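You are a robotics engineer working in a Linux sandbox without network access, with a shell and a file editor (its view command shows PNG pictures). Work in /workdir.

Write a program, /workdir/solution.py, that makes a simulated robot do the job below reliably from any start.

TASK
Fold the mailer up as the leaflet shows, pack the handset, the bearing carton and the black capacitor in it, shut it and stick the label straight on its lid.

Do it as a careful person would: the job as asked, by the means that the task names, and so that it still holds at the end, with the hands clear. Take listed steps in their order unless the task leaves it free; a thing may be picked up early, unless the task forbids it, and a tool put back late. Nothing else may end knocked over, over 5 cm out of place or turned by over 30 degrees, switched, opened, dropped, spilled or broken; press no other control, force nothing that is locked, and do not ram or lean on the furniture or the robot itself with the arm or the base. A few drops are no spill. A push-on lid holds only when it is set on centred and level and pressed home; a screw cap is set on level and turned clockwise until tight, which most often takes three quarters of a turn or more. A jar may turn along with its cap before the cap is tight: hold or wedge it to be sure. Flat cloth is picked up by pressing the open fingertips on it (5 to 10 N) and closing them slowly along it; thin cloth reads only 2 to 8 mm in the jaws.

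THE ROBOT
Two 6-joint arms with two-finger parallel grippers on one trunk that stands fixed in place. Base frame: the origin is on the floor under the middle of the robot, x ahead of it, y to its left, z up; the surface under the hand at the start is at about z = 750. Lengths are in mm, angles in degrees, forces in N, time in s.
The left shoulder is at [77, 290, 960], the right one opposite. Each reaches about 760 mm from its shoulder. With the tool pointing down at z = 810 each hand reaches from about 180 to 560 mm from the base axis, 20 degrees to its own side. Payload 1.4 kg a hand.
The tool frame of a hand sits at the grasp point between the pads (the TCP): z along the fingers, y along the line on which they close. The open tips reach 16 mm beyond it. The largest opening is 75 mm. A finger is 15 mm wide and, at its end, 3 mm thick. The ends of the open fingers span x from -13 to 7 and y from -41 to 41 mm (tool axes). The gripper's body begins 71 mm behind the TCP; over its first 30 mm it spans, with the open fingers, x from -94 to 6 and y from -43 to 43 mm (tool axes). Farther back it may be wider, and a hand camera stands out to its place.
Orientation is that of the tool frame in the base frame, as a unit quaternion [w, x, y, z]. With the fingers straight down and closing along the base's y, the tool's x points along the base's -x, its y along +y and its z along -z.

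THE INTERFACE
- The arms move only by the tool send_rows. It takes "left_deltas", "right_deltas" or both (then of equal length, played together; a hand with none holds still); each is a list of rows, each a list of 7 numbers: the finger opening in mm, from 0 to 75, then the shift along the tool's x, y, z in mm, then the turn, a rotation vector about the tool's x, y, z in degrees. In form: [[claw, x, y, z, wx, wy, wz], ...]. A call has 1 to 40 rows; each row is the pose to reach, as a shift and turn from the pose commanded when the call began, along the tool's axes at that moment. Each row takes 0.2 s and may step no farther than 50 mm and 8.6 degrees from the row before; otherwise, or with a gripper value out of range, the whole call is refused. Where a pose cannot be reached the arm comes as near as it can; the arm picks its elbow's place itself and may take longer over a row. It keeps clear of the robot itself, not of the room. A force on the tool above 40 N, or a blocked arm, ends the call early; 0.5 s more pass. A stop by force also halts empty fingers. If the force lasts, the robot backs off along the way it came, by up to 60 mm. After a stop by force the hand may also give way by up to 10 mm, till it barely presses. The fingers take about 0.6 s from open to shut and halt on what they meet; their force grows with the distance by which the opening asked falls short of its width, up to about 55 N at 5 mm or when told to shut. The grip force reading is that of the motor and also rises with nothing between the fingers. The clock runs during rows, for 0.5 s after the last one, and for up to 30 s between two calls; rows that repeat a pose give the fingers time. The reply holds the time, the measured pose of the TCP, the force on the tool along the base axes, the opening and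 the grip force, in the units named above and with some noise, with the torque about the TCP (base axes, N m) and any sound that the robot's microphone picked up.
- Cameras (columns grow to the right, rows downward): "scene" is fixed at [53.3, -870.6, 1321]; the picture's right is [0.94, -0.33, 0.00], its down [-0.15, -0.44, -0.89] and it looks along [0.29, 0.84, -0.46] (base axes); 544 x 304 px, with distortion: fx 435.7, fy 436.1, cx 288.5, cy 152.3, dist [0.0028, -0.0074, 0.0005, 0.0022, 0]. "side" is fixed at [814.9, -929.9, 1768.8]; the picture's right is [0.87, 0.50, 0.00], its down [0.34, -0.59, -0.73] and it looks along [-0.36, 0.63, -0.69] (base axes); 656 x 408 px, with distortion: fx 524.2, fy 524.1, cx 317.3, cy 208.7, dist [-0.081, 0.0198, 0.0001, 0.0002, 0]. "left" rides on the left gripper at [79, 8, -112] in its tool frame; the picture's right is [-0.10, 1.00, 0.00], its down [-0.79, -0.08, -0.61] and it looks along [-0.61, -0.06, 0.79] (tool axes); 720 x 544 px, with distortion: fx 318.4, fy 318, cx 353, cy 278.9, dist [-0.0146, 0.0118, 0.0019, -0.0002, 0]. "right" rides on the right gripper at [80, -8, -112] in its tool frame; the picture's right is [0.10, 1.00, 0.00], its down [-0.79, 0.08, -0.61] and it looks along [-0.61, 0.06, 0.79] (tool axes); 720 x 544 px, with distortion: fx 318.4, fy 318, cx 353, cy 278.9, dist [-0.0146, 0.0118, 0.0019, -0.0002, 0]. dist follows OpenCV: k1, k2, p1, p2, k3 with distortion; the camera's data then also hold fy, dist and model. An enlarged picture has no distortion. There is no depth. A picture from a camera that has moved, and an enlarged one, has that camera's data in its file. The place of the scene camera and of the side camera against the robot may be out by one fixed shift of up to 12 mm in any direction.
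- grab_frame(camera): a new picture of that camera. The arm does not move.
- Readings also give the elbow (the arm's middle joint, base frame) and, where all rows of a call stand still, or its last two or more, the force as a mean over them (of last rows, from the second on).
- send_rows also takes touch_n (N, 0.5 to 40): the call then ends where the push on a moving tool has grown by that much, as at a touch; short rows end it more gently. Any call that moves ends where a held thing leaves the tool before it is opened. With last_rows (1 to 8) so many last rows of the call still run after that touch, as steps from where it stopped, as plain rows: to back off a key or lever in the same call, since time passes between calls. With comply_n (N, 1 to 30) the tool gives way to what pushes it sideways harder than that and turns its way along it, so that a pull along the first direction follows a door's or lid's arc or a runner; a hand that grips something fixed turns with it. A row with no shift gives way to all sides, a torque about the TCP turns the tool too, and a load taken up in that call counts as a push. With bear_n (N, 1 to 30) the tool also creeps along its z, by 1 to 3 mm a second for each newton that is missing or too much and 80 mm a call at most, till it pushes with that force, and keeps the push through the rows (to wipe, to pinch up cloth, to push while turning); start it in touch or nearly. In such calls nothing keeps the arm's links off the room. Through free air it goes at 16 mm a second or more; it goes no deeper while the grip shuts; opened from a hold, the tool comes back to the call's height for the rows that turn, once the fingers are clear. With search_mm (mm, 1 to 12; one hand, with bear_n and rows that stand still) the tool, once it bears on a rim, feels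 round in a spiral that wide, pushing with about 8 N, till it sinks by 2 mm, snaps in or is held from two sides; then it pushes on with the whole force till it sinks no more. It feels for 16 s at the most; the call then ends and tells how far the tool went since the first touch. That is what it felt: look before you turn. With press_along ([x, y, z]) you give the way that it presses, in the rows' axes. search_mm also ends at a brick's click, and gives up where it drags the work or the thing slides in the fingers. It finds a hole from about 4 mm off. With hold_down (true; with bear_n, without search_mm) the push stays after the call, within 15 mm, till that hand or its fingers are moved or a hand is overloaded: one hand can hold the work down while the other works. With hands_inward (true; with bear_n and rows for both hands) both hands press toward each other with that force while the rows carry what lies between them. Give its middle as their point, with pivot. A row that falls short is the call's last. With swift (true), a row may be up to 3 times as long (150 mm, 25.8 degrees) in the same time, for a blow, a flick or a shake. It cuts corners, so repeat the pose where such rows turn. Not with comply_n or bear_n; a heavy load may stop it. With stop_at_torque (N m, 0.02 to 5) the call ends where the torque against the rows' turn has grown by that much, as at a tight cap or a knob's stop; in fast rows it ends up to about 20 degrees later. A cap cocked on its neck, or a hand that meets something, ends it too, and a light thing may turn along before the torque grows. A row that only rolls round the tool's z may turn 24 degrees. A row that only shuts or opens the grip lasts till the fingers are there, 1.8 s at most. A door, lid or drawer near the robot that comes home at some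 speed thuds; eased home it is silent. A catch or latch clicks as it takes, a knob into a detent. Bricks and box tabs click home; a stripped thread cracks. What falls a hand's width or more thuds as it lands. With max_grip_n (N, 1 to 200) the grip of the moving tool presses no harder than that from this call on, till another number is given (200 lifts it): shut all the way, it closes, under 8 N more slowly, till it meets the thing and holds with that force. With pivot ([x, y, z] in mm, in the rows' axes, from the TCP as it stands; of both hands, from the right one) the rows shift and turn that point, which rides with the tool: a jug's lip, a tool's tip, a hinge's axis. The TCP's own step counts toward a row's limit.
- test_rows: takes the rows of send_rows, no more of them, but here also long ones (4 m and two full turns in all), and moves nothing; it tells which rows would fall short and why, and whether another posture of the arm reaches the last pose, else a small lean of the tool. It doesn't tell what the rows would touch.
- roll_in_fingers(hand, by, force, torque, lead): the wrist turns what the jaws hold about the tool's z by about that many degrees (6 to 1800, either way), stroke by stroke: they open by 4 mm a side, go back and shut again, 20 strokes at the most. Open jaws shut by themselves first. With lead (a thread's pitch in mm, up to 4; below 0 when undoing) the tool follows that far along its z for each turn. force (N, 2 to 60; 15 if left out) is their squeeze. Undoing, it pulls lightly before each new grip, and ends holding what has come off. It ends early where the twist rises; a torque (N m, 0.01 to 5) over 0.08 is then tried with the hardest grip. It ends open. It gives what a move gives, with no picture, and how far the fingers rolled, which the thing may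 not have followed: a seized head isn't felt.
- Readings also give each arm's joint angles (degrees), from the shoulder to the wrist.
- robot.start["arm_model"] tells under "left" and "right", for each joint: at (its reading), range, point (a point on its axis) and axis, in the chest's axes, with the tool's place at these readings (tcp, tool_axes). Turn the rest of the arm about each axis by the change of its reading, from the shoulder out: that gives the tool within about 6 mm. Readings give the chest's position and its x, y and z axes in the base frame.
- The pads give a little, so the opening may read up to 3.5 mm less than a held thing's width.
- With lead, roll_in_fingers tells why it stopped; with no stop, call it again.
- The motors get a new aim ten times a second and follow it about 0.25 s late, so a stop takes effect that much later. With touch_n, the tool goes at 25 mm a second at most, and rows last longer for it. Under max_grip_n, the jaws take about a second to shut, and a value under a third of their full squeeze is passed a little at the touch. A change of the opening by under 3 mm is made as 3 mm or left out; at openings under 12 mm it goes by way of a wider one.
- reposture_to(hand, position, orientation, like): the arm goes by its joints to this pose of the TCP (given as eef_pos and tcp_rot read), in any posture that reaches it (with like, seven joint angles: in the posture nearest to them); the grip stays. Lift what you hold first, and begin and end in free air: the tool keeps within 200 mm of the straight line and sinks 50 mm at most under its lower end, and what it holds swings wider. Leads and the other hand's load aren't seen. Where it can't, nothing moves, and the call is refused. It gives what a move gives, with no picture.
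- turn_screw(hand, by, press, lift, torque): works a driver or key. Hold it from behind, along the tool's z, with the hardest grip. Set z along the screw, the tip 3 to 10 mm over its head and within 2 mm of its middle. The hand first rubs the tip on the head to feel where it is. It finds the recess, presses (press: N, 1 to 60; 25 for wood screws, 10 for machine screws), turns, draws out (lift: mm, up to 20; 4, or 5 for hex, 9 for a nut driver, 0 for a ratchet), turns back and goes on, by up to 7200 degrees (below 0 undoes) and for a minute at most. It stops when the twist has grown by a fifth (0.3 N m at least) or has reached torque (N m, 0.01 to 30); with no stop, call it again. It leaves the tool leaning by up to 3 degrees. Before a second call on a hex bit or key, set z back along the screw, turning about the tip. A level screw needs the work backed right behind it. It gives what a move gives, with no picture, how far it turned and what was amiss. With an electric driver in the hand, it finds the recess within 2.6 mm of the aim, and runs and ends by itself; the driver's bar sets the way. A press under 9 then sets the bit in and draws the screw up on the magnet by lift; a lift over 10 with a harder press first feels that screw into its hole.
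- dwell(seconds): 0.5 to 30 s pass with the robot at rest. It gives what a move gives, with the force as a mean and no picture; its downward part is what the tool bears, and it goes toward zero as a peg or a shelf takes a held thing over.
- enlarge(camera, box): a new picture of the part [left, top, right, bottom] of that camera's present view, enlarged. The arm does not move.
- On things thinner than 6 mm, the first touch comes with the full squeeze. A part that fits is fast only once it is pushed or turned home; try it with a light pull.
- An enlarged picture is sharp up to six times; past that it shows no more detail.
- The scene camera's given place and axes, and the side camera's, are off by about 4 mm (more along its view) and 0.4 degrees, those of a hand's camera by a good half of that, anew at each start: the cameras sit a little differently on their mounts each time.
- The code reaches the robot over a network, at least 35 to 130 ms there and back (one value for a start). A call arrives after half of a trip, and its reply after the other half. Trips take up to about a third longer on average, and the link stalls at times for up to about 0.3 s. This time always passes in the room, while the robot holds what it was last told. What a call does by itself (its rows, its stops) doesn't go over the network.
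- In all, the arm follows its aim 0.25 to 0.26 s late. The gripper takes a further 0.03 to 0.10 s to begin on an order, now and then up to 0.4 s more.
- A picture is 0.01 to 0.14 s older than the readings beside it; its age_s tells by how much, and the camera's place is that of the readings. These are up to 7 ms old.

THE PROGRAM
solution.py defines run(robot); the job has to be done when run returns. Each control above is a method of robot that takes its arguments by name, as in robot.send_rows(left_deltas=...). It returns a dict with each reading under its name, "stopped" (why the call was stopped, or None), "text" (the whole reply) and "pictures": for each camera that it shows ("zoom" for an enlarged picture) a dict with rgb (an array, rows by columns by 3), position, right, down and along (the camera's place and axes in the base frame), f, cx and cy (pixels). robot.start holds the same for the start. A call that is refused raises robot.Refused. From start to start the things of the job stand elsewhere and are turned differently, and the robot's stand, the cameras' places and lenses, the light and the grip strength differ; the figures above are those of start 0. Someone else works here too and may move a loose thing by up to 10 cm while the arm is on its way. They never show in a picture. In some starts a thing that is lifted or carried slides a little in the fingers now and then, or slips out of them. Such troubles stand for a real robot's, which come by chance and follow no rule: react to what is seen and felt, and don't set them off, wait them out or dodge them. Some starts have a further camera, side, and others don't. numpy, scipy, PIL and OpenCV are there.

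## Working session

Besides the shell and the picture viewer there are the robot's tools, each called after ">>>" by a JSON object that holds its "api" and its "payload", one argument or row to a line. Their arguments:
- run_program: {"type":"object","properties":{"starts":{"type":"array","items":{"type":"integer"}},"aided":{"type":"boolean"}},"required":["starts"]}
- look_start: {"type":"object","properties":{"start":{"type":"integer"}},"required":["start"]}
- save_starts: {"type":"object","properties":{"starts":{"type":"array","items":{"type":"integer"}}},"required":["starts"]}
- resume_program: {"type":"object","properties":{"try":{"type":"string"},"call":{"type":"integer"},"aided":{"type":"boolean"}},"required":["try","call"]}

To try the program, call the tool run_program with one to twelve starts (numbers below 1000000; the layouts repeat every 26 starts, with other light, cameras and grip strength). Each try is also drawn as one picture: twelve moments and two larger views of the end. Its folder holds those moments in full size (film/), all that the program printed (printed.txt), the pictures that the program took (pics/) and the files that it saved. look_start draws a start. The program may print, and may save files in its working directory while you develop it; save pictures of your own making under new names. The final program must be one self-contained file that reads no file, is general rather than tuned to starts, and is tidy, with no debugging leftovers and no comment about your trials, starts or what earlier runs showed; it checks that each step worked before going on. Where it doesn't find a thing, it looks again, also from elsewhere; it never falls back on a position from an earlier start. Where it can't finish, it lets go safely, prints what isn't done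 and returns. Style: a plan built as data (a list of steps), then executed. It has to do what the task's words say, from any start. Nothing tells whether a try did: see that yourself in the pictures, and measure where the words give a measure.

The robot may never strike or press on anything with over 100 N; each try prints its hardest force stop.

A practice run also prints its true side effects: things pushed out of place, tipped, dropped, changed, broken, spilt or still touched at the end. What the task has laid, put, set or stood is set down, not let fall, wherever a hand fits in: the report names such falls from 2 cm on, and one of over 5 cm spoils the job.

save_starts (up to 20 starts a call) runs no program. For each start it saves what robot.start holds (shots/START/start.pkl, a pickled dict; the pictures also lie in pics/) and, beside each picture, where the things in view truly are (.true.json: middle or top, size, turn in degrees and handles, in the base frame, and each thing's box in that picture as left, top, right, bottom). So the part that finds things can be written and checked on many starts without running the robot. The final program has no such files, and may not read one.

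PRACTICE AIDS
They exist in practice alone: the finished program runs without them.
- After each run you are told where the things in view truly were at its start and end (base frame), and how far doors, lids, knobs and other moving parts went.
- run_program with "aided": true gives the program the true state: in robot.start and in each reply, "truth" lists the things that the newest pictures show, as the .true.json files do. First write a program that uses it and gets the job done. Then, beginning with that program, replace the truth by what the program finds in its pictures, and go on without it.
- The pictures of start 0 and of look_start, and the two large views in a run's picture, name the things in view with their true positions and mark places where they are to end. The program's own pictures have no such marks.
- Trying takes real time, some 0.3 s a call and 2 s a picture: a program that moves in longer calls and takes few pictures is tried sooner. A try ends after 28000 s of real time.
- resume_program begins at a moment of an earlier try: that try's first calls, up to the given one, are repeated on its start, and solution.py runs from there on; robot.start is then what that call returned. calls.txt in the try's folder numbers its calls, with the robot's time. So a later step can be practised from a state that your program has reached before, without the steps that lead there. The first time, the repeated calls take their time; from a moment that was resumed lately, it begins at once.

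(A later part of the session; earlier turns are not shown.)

>>> {"api": "run_program", "payload": {
  "starts": [0,1,2,3,5,7,11,12,17,20,22,23],
  "aided": true
}}

```text
start 0: the program ran to its end; ended at 290 s after 309 calls; force stops 0; side effects: none; picture: runs/077_start0/film.png
truly, at the start (base frame, mm): mailer middle [337.0, -90.0, 763.0], turned -90.0 degrees; handset middle [257.0, 289.0, 770.0], turned 30.0 degrees; mailer inside top [341.0, -90.0, 764.0], turned -90.0 degrees; bearing carton middle [340.0, 298.0, 770.0], turned -171.0 degrees; black capacitor middle [414.0, 258.0, 771.0], turned 12.0 degrees; label middle [377.0, -410.0, 837.0], turned -90.0 degrees; mailer left inner wall middle [337.0, 93.0, 763.0], turned to -0.0 degrees (shut 90.0, open 0.0); mailer left wall top middle [337.0, 60.0, 763.0], turned to -0.0 degrees (shut 90.0, open 0.0); mailer left outer wall middle [337.0, 27.0, 763.0], turned to 0.0 degrees (shut 90.0, open 0.0); mailer left front ear middle [252.0, 18.0, 763.0], turned to -0.0 degrees (shut 90.0, open 0.0); mailer front wall middle [250.0, -90.0, 763.0], turned to 0.0 degrees (shut 90.0, open 0.0); mailer left back ear middle [422.0, 18.0, 763.0], turned to 0.0 degrees (shut 90.0, open 0.0); mailer right front ear middle [252.0, -198.0, 763.0], turned to -0.0 degrees (shut 90.0, open 0.0); mailer right outer wall middle [337.0, -207.0, 763.0], turned to 0.0 degrees (shut 90.0, open 0.0); mailer right wall top middle [337.0, -240.0, 763.0], turned to -0.0 degrees (shut 90.0, open 0.0); mailer back wall middle [424.0, -90.0, 763.0], turned to -0.0 degrees (shut 90.0, open 0.0)
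truly, at the end (base frame, mm): mailer middle [417.0, -32.0, 763.0], turned -87.0 degrees; handset middle [257.0, 289.0, 770.0], turned 30.0 degrees; mailer inside top [421.0, -32.0, 764.0], turned -87.0 degrees; bearing carton middle [340.0, 298.0, 770.0], turned -171.0 degrees; black capacitor middle [414.0, 258.0, 771.0], turned 12.0 degrees; label middle [377.0, -410.0, 837.0], turned -90.0 degrees; label feeder middle [410.0, -410.0, 799.0], turned -90.0 degrees; mailer right inner wall middle [427.0, -215.0, 764.0], turned to 1.1 degrees (shut 90.0, open 0.0); mailer left inner wall middle [407.0, 151.0, 763.0], turned to 0.0 degrees (shut 90.0, open 0.0); mailer right wall top middle [425.0, -182.0, 763.0], turned to 1.1 degrees (shut 90.0, open 0.0); mailer right front ear middle [341.0, -144.0, 777.0], turned to 1.3 degrees (shut 90.0, open 0.0); mailer right lid wing middle [483.0, -129.0, 881.0], turned to 0.1 degrees (shut 90.0, open 0.0); mailer right outer wall middle [424.0, -149.0, 763.0], turned to 0.1 degrees (shut 90.0, open 0.0); mailer left wall top middle [409.0, 118.0, 763.0], turned to -0.0 degrees (shut 90.0, open 0.0); mailer left lid wing middle [472.0, 72.0, 881.0], turned to 1.8 degrees (shut 90.0, open 0.0); mailer right back ear middle [482.0, -137.0, 792.0], turned to -1.2 degrees (shut 90.0, open 0.0)
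truly, parts that move: mailer left inner wall turns from 90 (shut) to 0 (open) degrees: -0 at the start, -0 to -0 on the way, 0 at the end; mailer left wall top turns from 90 (shut) to 0 (open) degrees: -0 at the start, -0 to -0 on the way, -0 at the end; mailer left outer wall turns from 90 (shut) to 0 (open) degrees: 0 at the start, -0.2 to 0.6 on the way, 0.2 at the end; mailer left front ear turns from 90 (shut) to 0 (open) degrees: -0 at the start, -0 to 0.1 on the way, 0.1 at the end; mailer front wall turns from 90 (shut) to 0 (open) degrees: 0 at the start, -5.9 to 60.5 on the way, 26.4 at the end; mailer left back ear turns from 90 (shut) to 0 (open) degrees: 0 at the start, -10.7 to 0 on the way, -1.2 at the end; mailer right front ear turns from 90 (shut) to 0 (open) degrees: -0 at the start, -0 to 2.8 on the way, 1.3 at the end; mailer right outer wall turns from 90 (shut) to 0 (open) degrees: 0 at the start, 0 to 3 on the way, 0.1 at the end
Trying to fold the front wall up: the right hand has no room for its work
Trying to fold the front wall up: the right hand has no room for its work
Trying to fold the front wall up: the right hand has no room for its work
Not done: fold the front wall up; fold the left ears in and roll the left wall over them; fold the right ears in and roll the right wall over them; pa

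start 1: the program ran to its end; ended at 497 s after 539 calls; force stops 1, the hardest at 40 N; side effects: none; picture: runs/077_start1/film.png
truly, at the start (base frame, mm): mailer middle [387.0, -48.0, 763.0], turned -90.0 degrees; handset middle [478.0, 202.0, 770.0], turned -55.0 degrees; mailer inside top [391.0, -48.0, 764.0], turned -90.0 degrees; bearing carton middle [275.0, 178.0, 770.0], turned 119.0 degrees; black capacitor middle [408.0, 295.0, 771.0], turned 101.0 degrees; label middle [427.0, -368.0, 837.0], turned -90.0 degrees; label feeder middle [460.0, -368.0, 799.0], turned -90.0 degrees; mailer right inner wall middle [387.0, -231.0, 763.0], turned to -0.0 degrees (shut 90.0, open 0.0); mailer right wall top middle [387.0, -198.0, 763.0], turned to -0.0 degrees (shut 90.0, open 0.0); mailer right front ear middle [301.0, -156.0, 763.0], turned to -0.0 degrees (shut 90.0, open 0.0); mailer right outer wall middle [387.0, -165.0, 763.0], turned to 0.0 degrees (shut 90.0, open 0.0); mailer left inner wall middle [387.0, 135.0, 763.0], turned to -0.0 degrees (shut 90.0, open 0.0); mailer right back ear middle [472.0, -156.0, 763.0], turned to 0.0 degrees (shut 90.0, open 0.0); mailer left wall top middle [387.0, 102.0, 763.0], turned to -0.0 degrees (shut 90.0, open 0.0); new armature middle [519.0, -760.0, 828.0], turned -90.0 degrees
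truly, at the end (base frame, mm): mailer middle [435.0, -12.0, 784.0], turned -83.0 degrees; handset middle [321.0, 297.0, 770.0], turned 0.0 degrees; mailer inside top [440.0, -11.0, 784.0], turned -83.0 degrees; bearing carton middle [276.0, 178.0, 770.0], turned 119.0 degrees; black capacitor middle [408.0, 295.0, 771.0], turned 101.0 degrees; label middle [427.0, -368.0, 837.0], turned -90.0 degrees; label feeder middle [460.0, -368.0, 799.0], turned -90.0 degrees; mailer right inner wall middle [458.0, -193.0, 786.0], turned to 0.9 degrees (shut 90.0, open 0.0); mailer left inner wall middle [413.0, 170.0, 785.0], turned to 0.0 degrees (shut 90.0, open 0.0); mailer right front ear middle [401.0, -125.0, 835.0], turned to -0.5 degrees (shut 90.0, open 0.0); mailer right wall top middle [454.0, -161.0, 785.0], turned to 0.8 degrees (shut 90.0, open 0.0); mailer left wall top middle [417.0, 138.0, 785.0], turned to 0.0 degrees (shut 90.0, open 0.0); mailer right outer wall middle [450.0, -128.0, 785.0], turned to 0.3 degrees (shut 90.0, open 0.0); mailer left outer wall middle [421.0, 105.0, 785.0], turned to 0.3 degrees (shut 90.0, open 0.0); mailer left front ear middle [402.0, 68.0, 832.0], turned to 90.3 degrees (shut 90.0, open 0.0); mailer left back ear middle [505.0, 90.0, 786.0], turned to 67.8 degrees (shut 90.0, open 0.0)
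truly, parts that move: mailer right inner wall turns from 90 (shut) to 0 (open) degrees: -0 at the start, -0 to 1.2 on the way, 0.9 at the end; mailer right wall top turns from 90 (shut) to 0 (open) degrees: -0 at the start, -0 to 1.2 on the way, 0.8 at the end; mailer right front ear turns from 90 (shut) to 0 (open) degrees: -0 at the start, -10.4 to 2.7 on the way, -0.5 at the end; mailer right outer wall turns from 90 (shut) to 0 (open) degrees: 0 at the start, 0 to 3.1 on the way, 0.3 at the end; mailer left inner wall turns from 90 (shut) to 0 (open) degrees: -0 at the start, -0 to -0 on the way, 0 at the end; mailer right back ear turns from 90 (shut) to 0 (open) degrees: 0 at the start, -1.3 to 0 on the way, 0 at the end; mailer left wall top turns from 90 (shut) to 0 (open) degrees: -0 at the start, -0 to -0 on the way, 0 at the end; mailer right lid wing turns from 90 (shut) to 0 (open) degrees: 0 at the start, -0.6 to 0.1 on the way, -0.6 at the end
Trying to fold the front wall up: stopped in row 5 (right hand): the force on the tool passed its limit at 40 N (the readings are from after the stop)
Trying to fold the left ears in and roll the left wall over them: the left hand has no room for its work
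Trying to fold the left ears in and roll the left wall over them: the right hand has no room for its work
Trying to fold the left ears in and roll the left wall over them: the right hand has no room for its work
Not done: fold the left ears in and roll the left wall over them; fold the right ears in and roll the right wall over them; pack the bearing carton; p

start 2: the program ran to its end; ended at 763 s after 950 calls; force stops 0; side effects: none; picture: runs/077_start2/film.png
truly, at the start (base frame, mm): mailer middle [437.0, 60.0, 763.0], turned -90.0 degrees; handset middle [535.0, 362.0, 770.0], turned 74.0 degrees; mailer inside top [441.0, 60.0, 764.0], turned -90.0 degrees; bearing carton middle [411.0, 329.0, 770.0], turned -4.0 degrees; black capacitor middle [346.0, 245.0, 771.0], turned -116.0 degrees; label middle [477.0, -260.0, 837.0], turned -90.0 degrees; mailer right front ear middle [352.0, -48.0, 763.0], turned to -0.0 degrees (shut 90.0, open 0.0); mailer left front ear middle [352.0, 168.0, 763.0], turned to -0.0 degrees (shut 90.0, open 0.0); mailer front wall middle [350.0, 60.0, 763.0], turned to 0.0 degrees (shut 90.0, open 0.0); mailer left inner wall middle [437.0, 243.0, 763.0], turned to -0.0 degrees (shut 90.0, open 0.0); mailer left wall top middle [437.0, 210.0, 763.0], turned to -0.0 degrees (shut 90.0, open 0.0); mailer left outer wall middle [437.0, 177.0, 763.0], turned to 0.0 degrees (shut 90.0, open 0.0); mailer right outer wall middle [437.0, -57.0, 763.0], turned to 0.0 degrees (shut 90.0, open 0.0); mailer right wall top middle [437.0, -90.0, 763.0], turned to -0.0 degrees (shut 90.0, open 0.0); mailer right inner wall middle [437.0, -123.0, 763.0], turned to -0.0 degrees (shut 90.0, open 0.0); mailer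 left back ear middle [522.0, 168.0, 763.0], turned to 0.0 degrees (shut 90.0, open 0.0)
truly, at the end (base frame, mm): mailer middle [414.0, 128.0, 763.0], turned -90.0 degrees; handset middle [505.0, 415.0, 770.0], turned -180.0 degrees; mailer inside top [418.0, 128.0, 764.0], turned -90.0 degrees; bearing carton middle [407.0, 395.0, 770.0], turned 90.0 degrees; black capacitor middle [345.0, 314.0, 771.0], turned -90.0 degrees; label middle [477.0, -260.0, 837.0], turned -90.0 degrees; mailer left lid wing middle [480.0, 229.0, 881.0], turned to 1.8 degrees (shut 90.0, open 0.0); mailer left wall top middle [414.0, 211.0, 826.0], turned to 76.5 degrees (shut 90.0, open 0.0); mailer left front ear middle [382.0, 211.0, 792.0], turned to 89.5 degrees (shut 90.0, open 0.0); mailer left outer wall middle [414.0, 214.0, 794.0], turned to 89.7 degrees (shut 90.0, open 0.0); mailer left inner wall middle [414.0, 208.0, 796.0], turned to 102.7 degrees (shut 90.0, open 0.0); mailer left back ear middle [448.0, 211.0, 795.0], turned to 89.5 degrees (shut 90.0, open 0.0); label feeder middle [510.0, -260.0, 799.0], turned -90.0 degrees; mailer tuck flap middle [487.0, 128.0, 962.0], turned to -0.5 degrees (shut 90.0, open 0.0); mailer front wall middle [358.0, 127.0, 794.0], turned to 90.0 degrees (shut 90.0, open 0.0); mailer lid middle [481.0, 128.0, 879.0], turned to 3.0 degrees (shut 90.0, open 0.0)
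truly, parts that move: mailer right front ear turns from 90 (shut) to 0 (open) degrees: -0 at the start, -13 to 3.6 on the way, -0.4 at the end; mailer left front ear turns from 90 (shut) to 0 (open) degrees: -0 at the start, -13 to 152 on the way, 89.5 at the end; mailer front wall turns from 90 (shut) to 0 (open) degrees: 0 at the start, -5.5 to 144.3 on the way, 90 at the end; mailer left inner wall turns from 90 (shut) to 0 (open) degrees: -0 at the start, -0.1 to 104.8 on the way, 102.7 at the end; mailer left wall top turns from 90 (shut) to 0 (open) degrees: -0 at the start, -0.2 to 90.7 on the way, 76.5 at the end; mailer left outer wall turns from 90 (shut) to 0 (open) degrees: 0 at the start, -0.3 to 90.4 on the way, 89.7 at the end; mailer right outer wall turns from 90 (shut) to 0 (open) degrees: 0 at the start, -0.1 to 3.9 on the way, 0.6 at the end; mailer right wall top turns from 90 (shut) to 0 (open) degrees: -0 at the start, -0 to 4.7 on the way, 1.2 at the end
Trying to clear the space: stopped in row 10 (left hand): the held thing left the tool; the commanded pose is now the measured one
Trying to fold the front wall up: the front does not stay folded
Trying to fold the left ears in and roll the left wall over them: a move is out of reach: left hand would fall short: row 17, 18, 19, 20, 21, 22, 23, 
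Trying to fold the right ears in and roll the right wall over them: the right hand has no room for its work
Trying to fold the right ears in and roll the right wall over them: the right hand has no room for its work
Trying to fold the right ears in and roll the right wall over them: the right hand has no room for its work
Not done: fold the right ears in and roll the right wall over them; pack the bearing carton; pack the black capacitor; pack the handset; fold the tuck
   label-lid [  -4. -388.  -42.] yaw 0 tilt 0

start 3: the program ran to its end; ended at 199 s after 247 calls; force stops 0; side effects: none; picture: runs/077_start3/film.png
truly, at the start (base frame, mm): mailer middle [337.0, -40.0, 763.0], turned -90.0 degrees; handset middle [355.0, 317.0, 770.0], turned -95.0 degrees; mailer inside top [341.0, -40.0, 764.0], turned -90.0 degrees; bearing carton middle [239.0, 178.0, 770.0], turned 86.0 degrees; black capacitor middle [239.0, 320.0, 771.0], turned -56.0 degrees; label middle [377.0, -360.0, 837.0], turned -90.0 degrees; mailer left inner wall middle [337.0, 143.0, 763.0], turned to -0.0 degrees (shut 90.0, open 0.0); label feeder middle [410.0, -360.0, 799.0], turned -90.0 degrees; mailer left wall top middle [337.0, 110.0, 763.0], turned to -0.0 degrees (shut 90.0, open 0.0); mailer left outer wall middle [337.0, 77.0, 763.0], turned to 0.0 degrees (shut 90.0, open 0.0); mailer left back ear middle [422.0, 68.0, 763.0], turned to 0.0 degrees (shut 90.0, open 0.0); mailer left front ear middle [252.0, 68.0, 763.0], turned to -0.0 degrees (shut 90.0, open 0.0); mailer right inner wall middle [337.0, -223.0, 763.0], turned to -0.0 degrees (shut 90.0, open 0.0); mailer left lid wing middle [511.0, 61.0, 763.0], turned to 0.0 degrees (shut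 90.0, open 0.0); mailer right wall top middle [337.0, -190.0, 763.0], turned to -0.0 degrees (shut 90.0, open 0.0); mailer back wall middle [424.0, -40.0, 763.0], turned to -0.0 degrees (shut 90.0, open 0.0)
truly, at the end (base frame, mm): mailer middle [295.0, -33.0, 768.0], turned -104.0 degrees; handset middle [355.0, 317.0, 770.0], turned -95.0 degrees; mailer inside top [299.0, -34.0, 769.0], turned -104.0 degrees; bearing carton middle [288.0, 176.0, 770.0], turned 84.0 degrees; black capacitor middle [239.0, 320.0, 771.0], turned -56.0 degrees; label middle [377.0, -360.0, 837.0], turned -90.0 degrees; label feeder middle [410.0, -360.0, 799.0], turned -90.0 degrees; mailer right inner wall middle [252.0, -211.0, 763.0], turned to 0.5 degrees (shut 90.0, open 0.0); mailer right wall top middle [260.0, -179.0, 763.0], turned to 0.5 degrees (shut 90.0, open 0.0); mailer right back ear middle [353.0, -158.0, 764.0], turned to 1.4 degrees (shut 90.0, open 0.0); mailer left inner wall middle [338.0, 144.0, 780.0], turned to 0.1 degrees (shut 90.0, open 0.0); mailer right lid wing middle [441.0, -172.0, 764.0], turned to 1.4 degrees (shut 90.0, open 0.0); mailer right outer wall middle [268.0, -147.0, 764.0], turned to 1.4 degrees (shut 90.0, open 0.0); mailer left wall top middle [330.0, 113.0, 777.0], turned to 0.3 degrees (shut 90.0, open 0.0); mailer left outer wall middle [322.0, 80.0, 774.0], turned to 2.8 degrees (shut 90.0, open 0.0); mailer right front ear middle [187.0, -118.0, 763.0], turned to 1.3 degrees (shut 90.0, open 0.0)
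truly, parts that move: mailer left inner wall turns from 90 (shut) to 0 (open) degrees: -0 at the start, -0 to 0.6 on the way, 0.1 at the end; mailer left wall top turns from 90 (shut) to 0 (open) degrees: -0 at the start, -0 to 0.9 on the way, 0.3 at the end; mailer left outer wall turns from 90 (shut) to 0 (open) degrees: 0 at the start, 0 to 3.5 on the way, 2.8 at the end; mailer left back ear turns from 90 (shut) to 0 (open) degrees: 0 at the start, 0 to 0 on the way, 0 at the end; mailer left front ear turns from 90 (shut) to 0 (open) degrees: -0 at the start, -0 to -0 on the way, -0 at the end; mailer right inner wall turns from 90 (shut) to 0 (open) degrees: -0 at the start, -0 to 0.7 on the way, 0.5 at the end; mailer left lid wing turns from 90 (shut) to 0 (open) degrees: 0 at the start, 0 to 26.4 on the way, 10.7 at the end; mailer right wall top turns from 90 (shut) to 0 (open) degrees: -0 at the start, -0 to 0.8 on the way, 0.5 at the end
Trying to lift the lid off the board: the right hand has no room for its work
Trying to lift the lid off the board: a move is out of reach: right hand would fall short: row 13 (row 13: the arm would meet the robot's body; short 
Trying to lift the lid off the board: the right hand has no room for its work
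Not done: lift the lid off the board; fold the back wall up; fold the front wall up; fold the left ears in and roll the left wall over them; fold the

start 5: the program ran to its end; ended at 344 s after 345 calls; force stops 0; side effects: none; picture: runs/077_start5/film.png
truly, at the start (base frame, mm): mailer middle [387.0, -90.0, 763.0], turned -90.0 degrees; handset middle [264.0, 234.0, 770.0], turned -167.0 degrees; mailer inside top [391.0, -90.0, 764.0], turned -90.0 degrees; bearing carton middle [278.0, 113.0, 770.0], turned 102.0 degrees; black capacitor middle [389.0, 250.0, 771.0], turned 103.0 degrees; label middle [427.0, -410.0, 837.0], turned -90.0 degrees; mailer right front ear middle [302.0, -198.0, 763.0], turned to -0.0 degrees (shut 90.0, open 0.0); mailer front wall middle [300.0, -90.0, 763.0], turned to 0.0 degrees (shut 90.0, open 0.0); mailer left inner wall middle [387.0, 93.0, 763.0], turned to -0.0 degrees (shut 90.0, open 0.0); mailer right outer wall middle [387.0, -207.0, 763.0], turned to 0.0 degrees (shut 90.0, open 0.0); mailer left wall top middle [387.0, 60.0, 763.0], turned to -0.0 degrees (shut 90.0, open 0.0); mailer left front ear middle [302.0, 18.0, 763.0], turned to -0.0 degrees (shut 90.0, open 0.0); mailer right wall top middle [387.0, -240.0, 763.0], turned to -0.0 degrees (shut 90.0, open 0.0); mailer left outer wall middle [387.0, 27.0, 763.0], turned to 0.0 degrees (shut 90.0, open 0.0); mailer right inner wall middle [387.0, -273.0, 763.0], turned to -0.0 degrees (shut 90.0, open 0.0); mailer right back ear middle [472.0, -198.0, 763.0], turned to 0.0 degrees (shut 90.0, open 0.0)
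truly, at the end (base frame, mm): mailer middle [431.0, -33.0, 763.0], turned -86.0 degrees; handset middle [264.0, 234.0, 770.0], turned -167.0 degrees; mailer inside top [435.0, -32.0, 764.0], turned -86.0 degrees; bearing carton middle [492.0, 279.0, 770.0], turned 90.0 degrees; black capacitor middle [389.0, 250.0, 771.0], turned 103.0 degrees; label middle [427.0, -410.0, 837.0], turned -90.0 degrees; label feeder middle [460.0, -410.0, 799.0], turned -90.0 degrees; mailer right inner wall middle [444.0, -215.0, 764.0], turned to 1.1 degrees (shut 90.0, open 0.0); mailer right front ear middle [357.0, -147.0, 776.0], turned to 1.3 degrees (shut 90.0, open 0.0); mailer right wall top middle [442.0, -183.0, 763.0], turned to 1.1 degrees (shut 90.0, open 0.0); mailer left inner wall middle [418.0, 150.0, 763.0], turned to 0.0 degrees (shut 90.0, open 0.0); mailer right lid wing middle [498.0, -129.0, 881.0], turned to 0.1 degrees (shut 90.0, open 0.0); mailer right outer wall middle [440.0, -149.0, 763.0], turned to 0.1 degrees (shut 90.0, open 0.0); mailer left wall top middle [420.0, 117.0, 763.0], turned to -0.0 degrees (shut 90.0, open 0.0); mailer right back ear middle [497.0, -136.0, 792.0], turned to -1.2 degrees (shut 90.0, open 0.0); mailer left lid wing middle [483.0, 72.0, 881.0], turned to 2.0 degrees (shut 90.0, open 0.0)
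truly, parts that move: mailer right front ear turns from 90 (shut) to 0 (open) degrees: -0 at the start, -0 to 2.5 on the way, 1.3 at the end; mailer front wall turns from 90 (shut) to 0 (open) degrees: 0 at the start, -5.5 to 60.2 on the way, 26.2 at the end; mailer left inner wall turns from 90 (shut) to 0 (open) degrees: -0 at the start, -0 to -0 on the way, 0 at the end; mailer right outer wall turns from 90 (shut) to 0 (open) degrees: 0 at the start, 0 to 2.9 on the way, 0.1 at the end; mailer left wall top turns from 90 (shut) to 0 (open) degrees: -0 at the start, -0 to -0 on the way, -0 at the end; mailer left front ear turns from 90 (shut) to 0 (open) degrees: -0 at the start, -0 to 0.1 on the way, 0.1 at the end; mailer right wall top turns from 90 (shut) to 0 (open) degrees: -0 at the start, -0 to 1.2 on the way, 1.1 at the end; mailer left outer wall turns from 90 (shut) to 0 (open) degrees: 0 at the start, -0.3 to 0.6 on the way, 0 at the end
Trying to fold the front wall up: the right hand has no room for its work
Trying to fold the front wall up: the right hand has no room for its work
Trying to fold the front wall up: the right hand has no room for its work
Not done: fold the front wall up; fold the left ears in and roll the left wall over them; fold the right ears in and roll the right wall over them; pa

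start 7: the program ran to its end; ended at 160 s after 207 calls; force stops 0; side effects: none; picture: runs/077_start7/film.png
truly, at the start (base frame, mm): mailer middle [324.0, -119.0, 763.0], turned -74.0 degrees; handset middle [429.0, 160.0, 770.0], turned -55.0 degrees; mailer inside top [328.0, -118.0, 764.0], turned -74.0 degrees; bearing carton middle [404.0, 250.0, 770.0], turned -71.0 degrees; black capacitor middle [237.0, 289.0, 771.0], turned 93.0 degrees; label middle [377.0, -410.0, 837.0], turned -90.0 degrees; mailer right outer wall middle [356.0, -231.0, 763.0], turned to 0.0 degrees (shut 90.0, open 0.0); mailer right wall top middle [365.0, -263.0, 763.0], turned to -0.0 degrees (shut 90.0, open 0.0); mailer left inner wall middle [274.0, 57.0, 763.0], turned to -0.0 degrees (shut 90.0, open 0.0); mailer right front ear middle [272.0, -247.0, 763.0], turned to -0.0 degrees (shut 90.0, open 0.0); mailer right back ear middle [436.0, -199.0, 763.0], turned to 0.0 degrees (shut 90.0, open 0.0); mailer left wall top middle [283.0, 25.0, 763.0], turned to -0.0 degrees (shut 90.0, open 0.0); mailer right inner wall middle [374.0, -295.0, 763.0], turned to -0.0 degrees (shut 90.0, open 0.0); mailer front wall middle [241.0, -143.0, 763.0], turned to 0.0 degrees (shut 90.0, open 0.0); mailer left back ear middle [376.0, 9.0, 763.0], turned to 0.0 degrees (shut 90.0, open 0.0); mailer left outer wall middle [292.0, -7.0, 763.0], turned to 0.0 degrees (shut 90.0, open 0.0)
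truly, at the end (base frame, mm): mailer middle [315.0, -125.0, 763.0], turned -84.0 degrees; handset middle [502.0, 274.0, 770.0], turned -180.0 degrees; mailer inside top [319.0, -124.0, 764.0], turned -84.0 degrees; bearing carton middle [404.0, 250.0, 770.0], turned -71.0 degrees; black capacitor middle [237.0, 289.0, 771.0], turned 93.0 degrees; label middle [377.0, -410.0, 837.0], turned -90.0 degrees; label feeder middle [410.0, -410.0, 799.0], turned -90.0 degrees; mailer right inner wall middle [335.0, -307.0, 763.0], turned to -0.0 degrees (shut 90.0, open 0.0); mailer right wall top middle [331.0, -274.0, 763.0], turned to -0.0 degrees (shut 90.0, open 0.0); mailer right outer wall middle [328.0, -241.0, 763.0], turned to 0.0 degrees (shut 90.0, open 0.0); mailer right front ear middle [242.0, -242.0, 763.0], turned to 0.0 degrees (shut 90.0, open 0.0); mailer right back ear middle [412.0, -223.0, 763.0], turned to 0.0 degrees (shut 90.0, open 0.0); mailer right lid wing middle [499.0, -206.0, 763.0], turned to 0.0 degrees (shut 90.0, open 0.0); mailer front wall middle [229.0, -134.0, 763.0], turned to 0.0 degrees (shut 90.0, open 0.0); mailer back wall middle [402.0, -115.0, 763.0], turned to 0.0 degrees (shut 90.0, open 0.0); packing board middle [419.0, -90.0, 756.0], turned -90.0 degrees
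truly, parts that move: mailer right outer wall turns from 90 (shut) to 0 (open) degrees: 0 at the start, 0 to 0 on the way, 0 at the end; mailer right wall top turns from 90 (shut) to 0 (open) degrees: -0 at the start, -0 to -0 on the way, -0 at the end; mailer left inner wall turns from 90 (shut) to 0 (open) degrees: -0 at the start, -0 to -0 on the way, 0 at the end; mailer right front ear turns from 90 (shut) to 0 (open) degrees: -0 at the start, -0 to -0 on the way, 0 at the end; mailer right back ear turns from 90 (shut) to 0 (open) degrees: 0 at the start, 0 to 0 on the way, 0 at the end; mailer left wall top turns from 90 (shut) to 0 (open) degrees: -0 at the start, -0 to -0 on the way, 0 at the end; mailer right inner wall turns from 90 (shut) to 0 (open) degrees: -0 at the start, -0 to -0 on the way, -0 at the end; mailer front wall turns from 90 (shut) to 0 (open) degrees: 0 at the start, 0 to 0 on the way, 0 at the end
Trying to lift the lid off the board: a move is out of reach: right hand would fall short: row 15, 16, 17 (row 15: the arm would meet the other arm; s
Trying to lift the lid off the board: a move is out of reach: right hand would fall short: row 8, 9, 10, 11 (row 8: the arm would meet the other arm; 
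Trying to lift the lid off the board: the right hand finds no way to [298. -73. 804.]
Not done: lift the lid off the board; fold the back wall up; fold the front wall up; fold the left ears in and roll the left wall over them; fold the

start 11: the program ran to its end; ended at 534 s after 591 calls; force stops 1, the hardest at 40 N; side effects: none; picture: runs/077_start11/film.png
truly, at the start (base frame, mm): mailer middle [337.0, 60.0, 763.0], turned -90.0 degrees; handset middle [429.0, 310.0, 770.0], turned -55.0 degrees; mailer inside top [341.0, 60.0, 764.0], turned -90.0 degrees; bearing carton middle [250.0, 394.0, 770.0], turned -24.0 degrees; black capacitor middle [382.0, 426.0, 771.0], turned 103.0 degrees; label middle [377.0, -260.0, 837.0], turned -90.0 degrees; mailer right front ear middle [252.0, -48.0, 763.0], turned to -0.0 degrees (shut 90.0, open 0.0); mailer front wall middle [250.0, 60.0, 763.0], turned to 0.0 degrees (shut 90.0, open 0.0); mailer right outer wall middle [337.0, -57.0, 763.0], turned to 0.0 degrees (shut 90.0, open 0.0); mailer right wall top middle [337.0, -90.0, 763.0], turned to -0.0 degrees (shut 90.0, open 0.0); mailer right inner wall middle [337.0, -123.0, 763.0], turned to -0.0 degrees (shut 90.0, open 0.0); mailer right back ear middle [422.0, -48.0, 763.0], turned to 0.0 degrees (shut 90.0, open 0.0); mailer left inner wall middle [337.0, 243.0, 763.0], turned to -0.0 degrees (shut 90.0, open 0.0); mailer back wall middle [424.0, 60.0, 763.0], turned to -0.0 degrees (shut 90.0, open 0.0); packing board middle [419.0, 60.0, 756.0], turned -90.0 degrees; mailer left wall top middle [337.0, 210.0, 763.0], turned to -0.0 degrees (shut 90.0, open 0.0)
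truly, at the end (base frame, mm): mailer middle [450.0, 43.0, 768.0], turned -85.0 degrees; handset middle [474.0, 424.0, 770.0], turned 1.0 degrees; mailer inside top [454.0, 43.0, 769.0], turned -85.0 degrees; bearing carton middle [250.0, 394.0, 770.0], turned -24.0 degrees; black capacitor middle [382.0, 426.0, 771.0], turned 103.0 degrees; label middle [377.0, -260.0, 837.0], turned -90.0 degrees; label feeder middle [410.0, -260.0, 799.0], turned -90.0 degrees; mailer left inner wall middle [433.0, 225.0, 769.0], turned to 0.1 degrees (shut 90.0, open 0.0); mailer left wall top middle [436.0, 192.0, 769.0], turned to 0.0 degrees (shut 90.0, open 0.0); mailer left outer wall middle [439.0, 159.0, 768.0], turned to 0.6 degrees (shut 90.0, open 0.0); mailer left front ear middle [411.0, 122.0, 803.0], turned to 91.9 degrees (shut 90.0, open 0.0); new armature middle [469.0, -660.0, 828.0], turned -90.0 degrees; mailer right inner wall middle [466.0, -140.0, 769.0], turned to 0.8 degrees (shut 90.0, open 0.0); wooden armature block middle [469.0, -660.0, 762.0], turned -90.0 degrees; mailer left back ear middle [514.0, 139.0, 797.0], turned to 74.8 degrees (shut 90.0, open 0.0); mailer right front ear middle [404.0, -70.0, 802.0], turned to -0.2 degrees (shut 90.0, open 0.0)
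truly, parts that move: mailer right front ear turns from 90 (shut) to 0 (open) degrees: -0 at the start, -14.5 to 3.1 on the way, -0.2 at the end; mailer front wall turns from 90 (shut) to 0 (open) degrees: 0 at the start, -5.6 to 145 on the way, 84.3 at the end; mailer right outer wall turns from 90 (shut) to 0 (open) degrees: 0 at the start, -0.1 to 3.1 on the way, 0 at the end; mailer right wall top turns from 90 (shut) to 0 (open) degrees: -0 at the start, -0 to 1.2 on the way, 0.8 at the end; mailer right inner wall turns from 90 (shut) to 0 (open) degrees: -0 at the start, -0 to 1.2 on the way, 0.8 at the end; mailer right back ear turns from 90 (shut) to 0 (open) degrees: 0 at the start, -2.9 to 1.4 on the way, -1.3 at the end; mailer left inner wall turns from 90 (shut) to 0 (open) degrees: -0 at the start, -0 to 0.1 on the way, 0.1 at the end; mailer back wall turns from 90 (shut) to 0 (open) degrees: -0 at the start, -0 to 131.1 on the way, 29.1 at the end
Trying to fold the front wall up: stopped in row 5 (right hand): the force on the tool passed its limit at 40 N (the readings are from after the stop)
Trying to fold the left ears in and roll the left wall over them: the left back ear does not stay folded
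Trying to fold the left ears in and roll the left wall over them: the left hand has no room for its work
Trying to fold the left ears in and roll the left wall over them: the mailer is not where it should be
Not done: fold the left ears in and roll the left wall over them; fold the right ears in and roll the right wall over them; pack the bearing carton; p

start 12: the program ran to its end; ended at 405 s after 474 calls; force stops 0; side effects: none; picture: runs/077_start12/film.png
truly, at the start (base frame, mm): mailer middle [468.0, -72.0, 763.0], turned -161.0 degrees; handset middle [482.0, 153.0, 770.0], turned 61.0 degrees; mailer inside top [469.0, -76.0, 764.0], turned -161.0 degrees; bearing carton middle [261.0, 174.0, 770.0], turned 91.0 degrees; black capacitor middle [294.0, 61.0, 771.0], turned -172.0 degrees; label middle [427.0, -460.0, 837.0], turned -90.0 degrees; mailer right back ear middle [394.0, -188.0, 763.0], turned to 0.0 degrees (shut 90.0, open 0.0); mailer right inner wall middle [295.0, -133.0, 763.0], turned to -0.0 degrees (shut 90.0, open 0.0); mailer right wall top middle [326.0, -122.0, 763.0], turned to -0.0 degrees (shut 90.0, open 0.0); mailer right outer wall middle [358.0, -111.0, 763.0], turned to 0.0 degrees (shut 90.0, open 0.0); mailer right lid wing middle [431.0, -270.0, 763.0], turned to 0.0 degrees (shut 90.0, open 0.0); packing board middle [469.0, -140.0, 756.0], turned -90.0 degrees; mailer right front ear middle [338.0, -27.0, 763.0], turned to -0.0 degrees (shut 90.0, open 0.0); mailer back wall middle [497.0, -154.0, 763.0], turned to -0.0 degrees (shut 90.0, open 0.0); mailer front wall middle [439.0, 10.0, 763.0], turned to 0.0 degrees (shut 90.0, open 0.0); mailer lid middle [525.0, -235.0, 763.0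], turned to -0.0 degrees (shut 90.0, open 0.0)
truly, at the end (base frame, mm): mailer middle [442.0, -55.0, 763.0], turned -86.0 degrees; handset middle [420.0, 240.0, 770.0], turned 90.0 degrees; mailer inside top [446.0, -55.0, 764.0], turned -86.0 degrees; bearing carton middle [261.0, 174.0, 770.0], turned 91.0 degrees; black capacitor middle [519.0, 241.0, 771.0], turned 90.0 degrees; label middle [427.0, -460.0, 837.0], turned -90.0 degrees; label feeder middle [460.0, -460.0, 799.0], turned -90.0 degrees; mailer right inner wall middle [454.0, -238.0, 765.0], turned to 1.0 degrees (shut 90.0, open 0.0); mailer right front ear middle [367.0, -168.0, 777.0], turned to 1.2 degrees (shut 90.0, open 0.0); mailer right wall top middle [452.0, -205.0, 763.0], turned to 1.1 degrees (shut 90.0, open 0.0); mailer left inner wall middle [430.0, 128.0, 763.0], turned to 0.0 degrees (shut 90.0, open 0.0); mailer right lid wing middle [509.0, -152.0, 881.0], turned to 0.0 degrees (shut 90.0, open 0.0); mailer right outer wall middle [450.0, -172.0, 763.0], turned to 0.2 degrees (shut 90.0, open 0.0); mailer left wall top middle [432.0, 95.0, 763.0], turned to -0.0 degrees (shut 90.0, open 0.0); mailer left lid wing middle [495.0, 49.0, 881.0], turned to 2.0 degrees (shut 90.0, open 0.0); mailer right back ear middle [508.0, -159.0, 792.0], turned to -1.2 degrees (shut 90.0, open 0.0)
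truly, parts that move: mailer right back ear turns from 90 (shut) to 0 (open) degrees: 0 at the start, -1.2 to 0 on the way, -1.2 at the end; mailer right inner wall turns from 90 (shut) to 0 (open) degrees: -0 at the start, -0 to 1.1 on the way, 1 at the end; mailer right wall top turns from 90 (shut) to 0 (open) degrees: -0 at the start, -0 to 1.2 on the way, 1.1 at the end; mailer right outer wall turns from 90 (shut) to 0 (open) degrees: 0 at the start, 0 to 3.1 on the way, 0.2 at the end; mailer right lid wing turns from 90 (shut) to 0 (open) degrees: 0 at the start, 0 to 0 on the way, 0 at the end; mailer right front ear turns from 90 (shut) to 0 (open) degrees: -0 at the start, -0 to 2.5 on the way, 1.2 at the end; mailer back wall turns from 90 (shut) to 0 (open) degrees: -0 at the start, -0 to 96.1 on the way, 85.6 at the end; mailer front wall turns from 90 (shut) to 0 (open) degrees: 0 at the start, -5.7 to 60.1 on the way, 26.5 at the end
Trying to lift the lid off the board: a move is out of reach: right hand would fall short: row 9 (row 9: the arm would meet the other arm; short by 18
Trying to fold the front wall up: the right hand has no room for its work
Trying to fold the front wall up: the right hand has no room for its work
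Trying to fold the front wall up: the right hand has no room for its work
Not done: fold the front wall up; fold the left ears in and roll the left wall over them; fold the right ears in and roll the right wall over them; pa

start 17: the program ran to its end; ended at 1185 s after 1386 calls; force stops 0; side effects: none; picture: runs/077_start17/film.png
truly, at the start (base frame, mm): mailer middle [387.0, 10.0, 763.0], turned -90.0 degrees; handset middle [431.0, 287.0, 770.0], turned 3.0 degrees; mailer inside top [391.0, 10.0, 764.0], turned -90.0 degrees; bearing carton middle [259.0, 199.0, 770.0], turned -111.0 degrees; black capacitor middle [472.0, 187.0, 771.0], turned -180.0 degrees; label middle [427.0, -310.0, 837.0], turned -90.0 degrees; mailer left front ear middle [302.0, 118.0, 763.0], turned to -0.0 degrees (shut 90.0, open 0.0); mailer left wall top middle [387.0, 160.0, 763.0], turned to -0.0 degrees (shut 90.0, open 0.0); mailer left outer wall middle [387.0, 127.0, 763.0], turned to 0.0 degrees (shut 90.0, open 0.0); mailer left inner wall middle [387.0, 193.0, 763.0], turned to -0.0 degrees (shut 90.0, open 0.0); mailer front wall middle [300.0, 10.0, 763.0], turned to 0.0 degrees (shut 90.0, open 0.0); label feeder middle [460.0, -310.0, 799.0], turned -90.0 degrees; mailer left back ear middle [472.0, 118.0, 763.0], turned to 0.0 degrees (shut 90.0, open 0.0); mailer back wall middle [474.0, 10.0, 763.0], turned to -0.0 degrees (shut 90.0, open 0.0); packing board middle [469.0, 10.0, 756.0], turned -90.0 degrees; mailer right front ear middle [302.0, -98.0, 763.0], turned to -0.0 degrees (shut 90.0, open 0.0)
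truly, at the end (base frame, mm): mailer middle [417.0, 80.0, 763.0], turned -90.0 degrees; handset middle [416.0, 82.0, 772.0], turned 90.0 degrees; mailer inside top [421.0, 80.0, 764.0], turned -90.0 degrees; bearing carton middle [411.0, 30.0, 772.0], turned 6.0 degrees; black capacitor middle [408.0, 128.0, 773.0], turned 174.0 degrees; label middle [415.0, 58.0, 824.0], turned -90.0 degrees; label feeder middle [460.0, -310.0, 799.0], turned -90.0 degrees; mailer left wall top middle [417.0, 164.0, 825.0], turned to 87.2 degrees (shut 90.0, open 0.0); mailer left front ear middle [385.0, 164.0, 793.0], turned to 89.5 degrees (shut 90.0, open 0.0); mailer left outer wall middle [417.0, 166.0, 794.0], turned to 89.6 degrees (shut 90.0, open 0.0); mailer left lid wing middle [416.0, 158.0, 800.0], turned to 90.0 degrees (shut 90.0, open 0.0); mailer left inner wall middle [417.0, 161.0, 795.0], turned to 92.2 degrees (shut 90.0, open 0.0); mailer left back ear middle [447.0, 164.0, 792.0], turned to 89.5 degrees (shut 90.0, open 0.0); mailer lid middle [416.0, 80.0, 823.0], turned to 91.0 degrees (shut 90.0, open 0.0); mailer front wall middle [360.0, 80.0, 794.0], turned to 89.2 degrees (shut 90.0, open 0.0); mailer tuck flap middle [362.0, 80.0, 793.0], turned to 88.6 degrees (shut 90.0, open 0.0)
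truly, parts that move: mailer left front ear turns from 90 (shut) to 0 (open) degrees: -0 at the start, -6.2 to 148.2 on the way, 89.5 at the end; mailer left wall top turns from 90 (shut) to 0 (open) degrees: -0 at the start, -0 to 103 on the way, 87.2 at the end; mailer left outer wall turns from 90 (shut) to 0 (open) degrees: 0 at the start, -0.3 to 90.4 on the way, 89.6 at the end; mailer left inner wall turns from 90 (shut) to 0 (open) degrees: -0 at the start, -0 to 108.4 on the way, 92.2 at the end; mailer front wall turns from 90 (shut) to 0 (open) degrees: 0 at the start, -6.7 to 140.9 on the way, 89.2 at the end; mailer left back ear turns from 90 (shut) to 0 (open) degrees: 0 at the start, -13.6 to 149.6 on the way, 89.5 at the end; mailer back wall turns from 90 (shut) to 0 (open) degrees: -0 at the start, -0.1 to 133.9 on the way, 91.2 at the end; mailer right front ear turns from 90 (shut) to 0 (open) degrees: -0 at the start, -6.2 to 151.7 on the way, 89.5 at the end
Trying to fold the front wall up: the front does not stay folded
Trying to fold the left ears in and roll the left wall over them: the left hand has no room for its work
The mailer is folded, packed, shut and labelled.
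   label-lid [ -1. -22.   1.] yaw 0 tilt 2

start 20: the program ran to its end; ended at 214 s after 240 calls; force stops 0; side effects: none; picture: runs/077_start20/film.png
truly, at the start (base frame, mm): mailer middle [396.0, -135.0, 763.0], turned -63.0 degrees; handset middle [462.0, 212.0, 770.0], turned 5.0 degrees; mailer inside top [400.0, -133.0, 764.0], turned -63.0 degrees; bearing carton middle [319.0, 127.0, 770.0], turned 109.0 degrees; black capacitor middle [275.0, 238.0, 771.0], turned 3.0 degrees; label middle [427.0, -460.0, 837.0], turned -90.0 degrees; mailer left inner wall middle [313.0, 28.0, 763.0], turned to -0.0 degrees (shut 90.0, open 0.0); mailer left wall top middle [328.0, -1.0, 763.0], turned to -0.0 degrees (shut 90.0, open 0.0); mailer front wall middle [319.0, -174.0, 763.0], turned to 0.0 degrees (shut 90.0, open 0.0); mailer left outer wall middle [343.0, -31.0, 763.0], turned to 0.0 degrees (shut 90.0, open 0.0); mailer left back ear middle [423.0, 0.0, 763.0], turned to 0.0 degrees (shut 90.0, open 0.0); mailer left front ear middle [271.0, -77.0, 763.0], turned to -0.0 degrees (shut 90.0, open 0.0); mailer right front ear middle [369.0, -270.0, 763.0], turned to -0.0 degrees (shut 90.0, open 0.0); mailer left lid wing middle [506.0, 33.0, 763.0], turned to 0.0 degrees (shut 90.0, open 0.0); mailer right outer wall middle [449.0, -239.0, 763.0], turned to 0.0 degrees (shut 90.0, open 0.0); packing board middle [469.0, -140.0, 756.0], turned -90.0 degrees
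truly, at the end (base frame, mm): mailer middle [396.0, -135.0, 763.0], turned -63.0 degrees; handset middle [462.0, 212.0, 770.0], turned 5.0 degrees; mailer inside top [400.0, -133.0, 764.0], turned -63.0 degrees; bearing carton middle [319.0, 127.0, 770.0], turned 109.0 degrees; black capacitor middle [275.0, 238.0, 771.0], turned 3.0 degrees; label middle [427.0, -460.0, 837.0], turned -90.0 degrees; label feeder middle [460.0, -460.0, 799.0], turned -90.0 degrees; mailer right front ear middle [369.0, -270.0, 763.0], turned to -0.0 degrees (shut 90.0, open 0.0); mailer right inner wall middle [479.0, -298.0, 763.0], turned to -0.0 degrees (shut 90.0, open 0.0); mailer right wall top middle [464.0, -269.0, 763.0], turned to -0.0 degrees (shut 90.0, open 0.0); mailer right outer wall middle [449.0, -239.0, 763.0], turned to 0.0 degrees (shut 90.0, open 0.0); mailer front wall middle [319.0, -174.0, 763.0], turned to 0.0 degrees (shut 90.0, open 0.0); mailer right back ear middle [521.0, -193.0, 763.0], turned to 0.0 degrees (shut 90.0, open 0.0); packing board middle [469.0, -140.0, 756.0], turned -90.0 degrees; mailer left inner wall middle [313.0, 28.0, 763.0], turned to -0.0 degrees (shut 90.0, open 0.0); mailer left front ear middle [271.0, -77.0, 763.0], turned to -0.0 degrees (shut 90.0, open 0.0)
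truly, parts that move: mailer left inner wall turns from 90 (shut) to 0 (open) degrees: -0 at the start, -0 to -0 on the way, -0 at the end; mailer left wall top turns from 90 (shut) to 0 (open) degrees: -0 at the start, -0 to -0 on the way, -0 at the end; mailer front wall turns from 90 (shut) to 0 (open) degrees: 0 at the start, 0 to 0 on the way, 0 at the end; mailer left outer wall turns from 90 (shut) to 0 (open) degrees: 0 at the start, 0 to 0 on the way, 0 at the end; mailer left back ear turns from 90 (shut) to 0 (open) degrees: 0 at the start, 0 to 0 on the way, 0 at the end; mailer left front ear turns from 90 (shut) to 0 (open) degrees: -0 at the start, -0 to -0 on the way, -0 at the end; mailer right front ear turns from 90 (shut) to 0 (open) degrees: -0 at the start, -0 to -0 on the way, -0 at the end; mailer left lid wing turns from 90 (shut) to 0 (open) degrees: 0 at the start, 0 to 0 on the way, 0 at the end
Trying to find the mailer, the items and the label: not all items are to be seen
Trying to find the mailer, the items and the label: not all items are to be seen
Trying to find the mailer, the items and the label: not all items are to be seen
Not done: find the mailer, the items and the label; clear the space; lift the lid off the board; fold the back wall up; fold the front wall up; fold t

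start 22: the program ran to its end; ended at 126 s after 177 calls; force stops 0; side effects: none; picture: runs/077_start22/film.png
truly, at the start (base frame, mm): mailer middle [487.0, 10.0, 763.0], turned -90.0 degrees; handset middle [495.0, 398.0, 770.0], turned 19.0 degrees; mailer inside top [491.0, 10.0, 764.0], turned -90.0 degrees; bearing carton middle [465.0, 266.0, 770.0], turned -137.0 degrees; black capacitor middle [544.0, 308.0, 771.0], turned -45.0 degrees; label middle [527.0, -310.0, 837.0], turned -90.0 degrees; label feeder middle [560.0, -310.0, 799.0], turned -90.0 degrees; mailer right inner wall middle [487.0, -173.0, 763.0], turned to -0.0 degrees (shut 90.0, open 0.0); mailer right front ear middle [402.0, -98.0, 763.0], turned to -0.0 degrees (shut 90.0, open 0.0); mailer right wall top middle [487.0, -140.0, 763.0], turned to -0.0 degrees (shut 90.0, open 0.0); mailer right outer wall middle [487.0, -107.0, 763.0], turned to 0.0 degrees (shut 90.0, open 0.0)
truly, at the end (base frame, mm): mailer middle [487.0, 10.0, 763.0], turned -90.0 degrees; handset middle [495.0, 398.0, 770.0], turned 19.0 degrees; mailer inside top [491.0, 10.0, 764.0], turned -90.0 degrees; bearing carton middle [409.0, 362.0, 770.0], turned 0.0 degrees; black capacitor middle [544.0, 308.0, 771.0], turned -45.0 degrees; label middle [527.0, -310.0, 837.0], turned -90.0 degrees; label feeder middle [560.0, -310.0, 799.0], turned -90.0 degrees; mailer left inner wall middle [487.0, 193.0, 763.0], turned to -0.0 degrees (shut 90.0, open 0.0); mailer right inner wall middle [487.0, -173.0, 763.0], turned to -0.0 degrees (shut 90.0, open 0.0); mailer left wall top middle [487.0, 160.0, 763.0], turned to -0.0 degrees (shut 90.0, open 0.0); mailer left front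 ear middle [402.0, 118.0, 763.0], turned to -0.0 degrees (shut 90.0, open 0.0); mailer right wall top middle [487.0, -140.0, 763.0], turned to -0.0 degrees (shut 90.0, open 0.0); mailer right front ear middle [402.0, -98.0, 763.0], turned to -0.0 degrees (shut 90.0, open 0.0); mailer left outer wall middle [487.0, 127.0, 763.0], turned to 0.0 degrees (shut 90.0, open 0.0); mailer right outer wall middle [487.0, -107.0, 763.0], turned to 0.0 degrees (shut 90.0, open 0.0); mailer left back ear middle [572.0, 118.0, 763.0], turned to 0.0 degrees (shut 90.0, open 0.0)
truly, parts that move: mailer right inner wall turns from 90 (shut) to 0 (open) degrees: -0 at the start, -0 to -0 on the way, -0 at the end; mailer right front ear turns from 90 (shut) to 0 (open) degrees: -0 at the start, -0 to -0 on the way, -0 at the end; mailer right wall top turns from 90 (shut) to 0 (open) degrees: -0 at the start, -0 to -0 on the way, -0 at the end; mailer right outer wall turns from 90 (shut) to 0 (open) degrees: 0 at the start, 0 to 0 on the way, 0 at the end; mailer right back ear turns from 90 (shut) to 0 (open) degrees: 0 at the start, 0 to 0 on the way, 0 at the end; mailer left inner wall turns from 90 (shut) to 0 (open) degrees: -0 at the start, -0 to -0 on the way, -0 at the end; mailer left wall top turns from 90 (shut) to 0 (open) degrees: -0 at the start, -0 to -0 on the way, -0 at the end; mailer left front ear turns from 90 (shut) to 0 (open) degrees: -0 at the start, -0 to -0 on the way, -0 at the end
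Trying to clear the space: there is no free place for the black capacitor
Trying to clear the space: there is no free place for the black capacitor
Trying to clear the space: there is no free place for the black capacitor
Not done: clear the space; lift the lid off the board; fold the back wall up; fold the front wall up; fold the left ears in and roll the left wall ove

start 23: the program ran to its end; ended at 172 s after 221 calls; force stops 0; side effects: none; picture: runs/077_start23/film.png
truly, at the start (base frame, mm): mailer middle [460.0, -66.0, 763.0], turned -25.0 degrees; handset middle [388.0, 289.0, 770.0], turned 39.0 degrees; mailer inside top [462.0, -62.0, 764.0], turned -25.0 degrees; bearing carton middle [275.0, 390.0, 770.0], turned -13.0 degrees; black capacitor middle [477.0, 346.0, 771.0], turned 121.0 degrees; label middle [427.0, -310.0, 837.0], turned -90.0 degrees; label feeder middle [460.0, -310.0, 799.0], turned -90.0 degrees; mailer left lid wing middle [442.0, 134.0, 763.0], turned to 0.0 degrees (shut 90.0, open 0.0); mailer left inner wall middle [294.0, 11.0, 763.0], turned to -0.0 degrees (shut 90.0, open 0.0); mailer left back ear middle [398.0, 57.0, 763.0], turned to 0.0 degrees (shut 90.0, open 0.0); mailer left wall top middle [324.0, -2.0, 763.0], turned to -0.0 degrees (shut 90.0, open 0.0); mailer left outer wall middle [354.0, -17.0, 763.0], turned to 0.0 degrees (shut 90.0, open 0.0); packing board middle [469.0, 10.0, 756.0], turned -90.0 degrees; mailer lid middle [533.0, 91.0, 763.0], turned to -0.0 degrees (shut 90.0, open 0.0); mailer back wall middle [497.0, 13.0, 763.0], turned to -0.0 degrees (shut 90.0, open 0.0); mailer left front ear middle [326.0, -98.0, 763.0], turned to -0.0 degrees (shut 90.0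, open 0.0)
truly, at the end (base frame, mm): mailer middle [460.0, -66.0, 763.0], turned -25.0 degrees; handset middle [335.0, 298.0, 770.0], turned 151.0 degrees; mailer inside top [462.0, -62.0, 764.0], turned -25.0 degrees; bearing carton middle [275.0, 390.0, 770.0], turned -13.0 degrees; black capacitor middle [477.0, 346.0, 771.0], turned 121.0 degrees; label middle [427.0, -310.0, 837.0], turned -90.0 degrees; label feeder middle [460.0, -310.0, 799.0], turned -90.0 degrees; mailer front wall middle [423.0, -144.0, 763.0], turned to 0.0 degrees (shut 90.0, open 0.0); mailer right front ear middle [522.0, -189.0, 763.0], turned to 0.0 degrees (shut 90.0, open 0.0); mailer left lid wing middle [442.0, 134.0, 763.0], turned to 0.0 degrees (shut 90.0, open 0.0); mailer left front ear middle [326.0, -98.0, 763.0], turned to 0.0 degrees (shut 90.0, open 0.0); mailer tuck flap middle [568.0, 166.0, 763.0], turned to -0.0 degrees (shut 90.0, open 0.0); new armature middle [519.0, -710.0, 828.0], turned -90.0 degrees; mailer left back ear middle [398.0, 57.0, 763.0], turned to 0.0 degrees (shut 90.0, open 0.0); wooden armature block middle [519.0, -710.0, 762.0], turned -90.0 degrees; mailer right outer wall middle [566.0, -115.0, 763.0], turned to 0.0 degrees (shut 90.0, open 0.0)
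truly, parts that move: mailer left lid wing turns from 90 (shut) to 0 (open) degrees: 0 at the start, 0 to 0 on the way, 0 at the end; mailer left inner wall turns from 90 (shut) to 0 (open) degrees: -0 at the start, -0 to -0 on the way, -0 at the end; mailer left back ear turns from 90 (shut) to 0 (open) degrees: 0 at the start, 0 to 0 on the way, 0 at the end; mailer left wall top turns from 90 (shut) to 0 (open) degrees: -0 at the start, -0 to -0 on the way, -0 at the end; mailer left outer wall turns from 90 (shut) to 0 (open) degrees: 0 at the start, 0 to 0 on the way, 0 at the end; mailer lid turns from 90 (shut) to 0 (open) degrees: -0 at the start, -0 to -0 on the way, 0 at the end; mailer back wall turns from 90 (shut) to 0 (open) degrees: -0 at the start, -0 to -0 on the way, -0 at the end; mailer left front ear turns from 90 (shut) to 0 (open) degrees: -0 at the start, -0 to -0 on the way, 0 at the end
Trying to lift the lid off the board: a move is out of reach: right hand would fall short: row 16, 17 (row 16: the arm would meet the other arm; short
Trying to lift the lid off the board: a move is out of reach: right hand would fall short: row 8, 9 (row 8: the arm would meet the other arm; short by
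Trying to lift the lid off the board: a move is out of reach: right hand would fall short: row 8, 9 (row 8: the arm would meet the other arm; short by
Not done: lift the lid off the board; fold the back wall up; fold the front wall up; fold the left ears in and roll the left wall over them; fold the 
   label-lid [-408.2  -73.4   74. ] yaw 25 tilt 0
```

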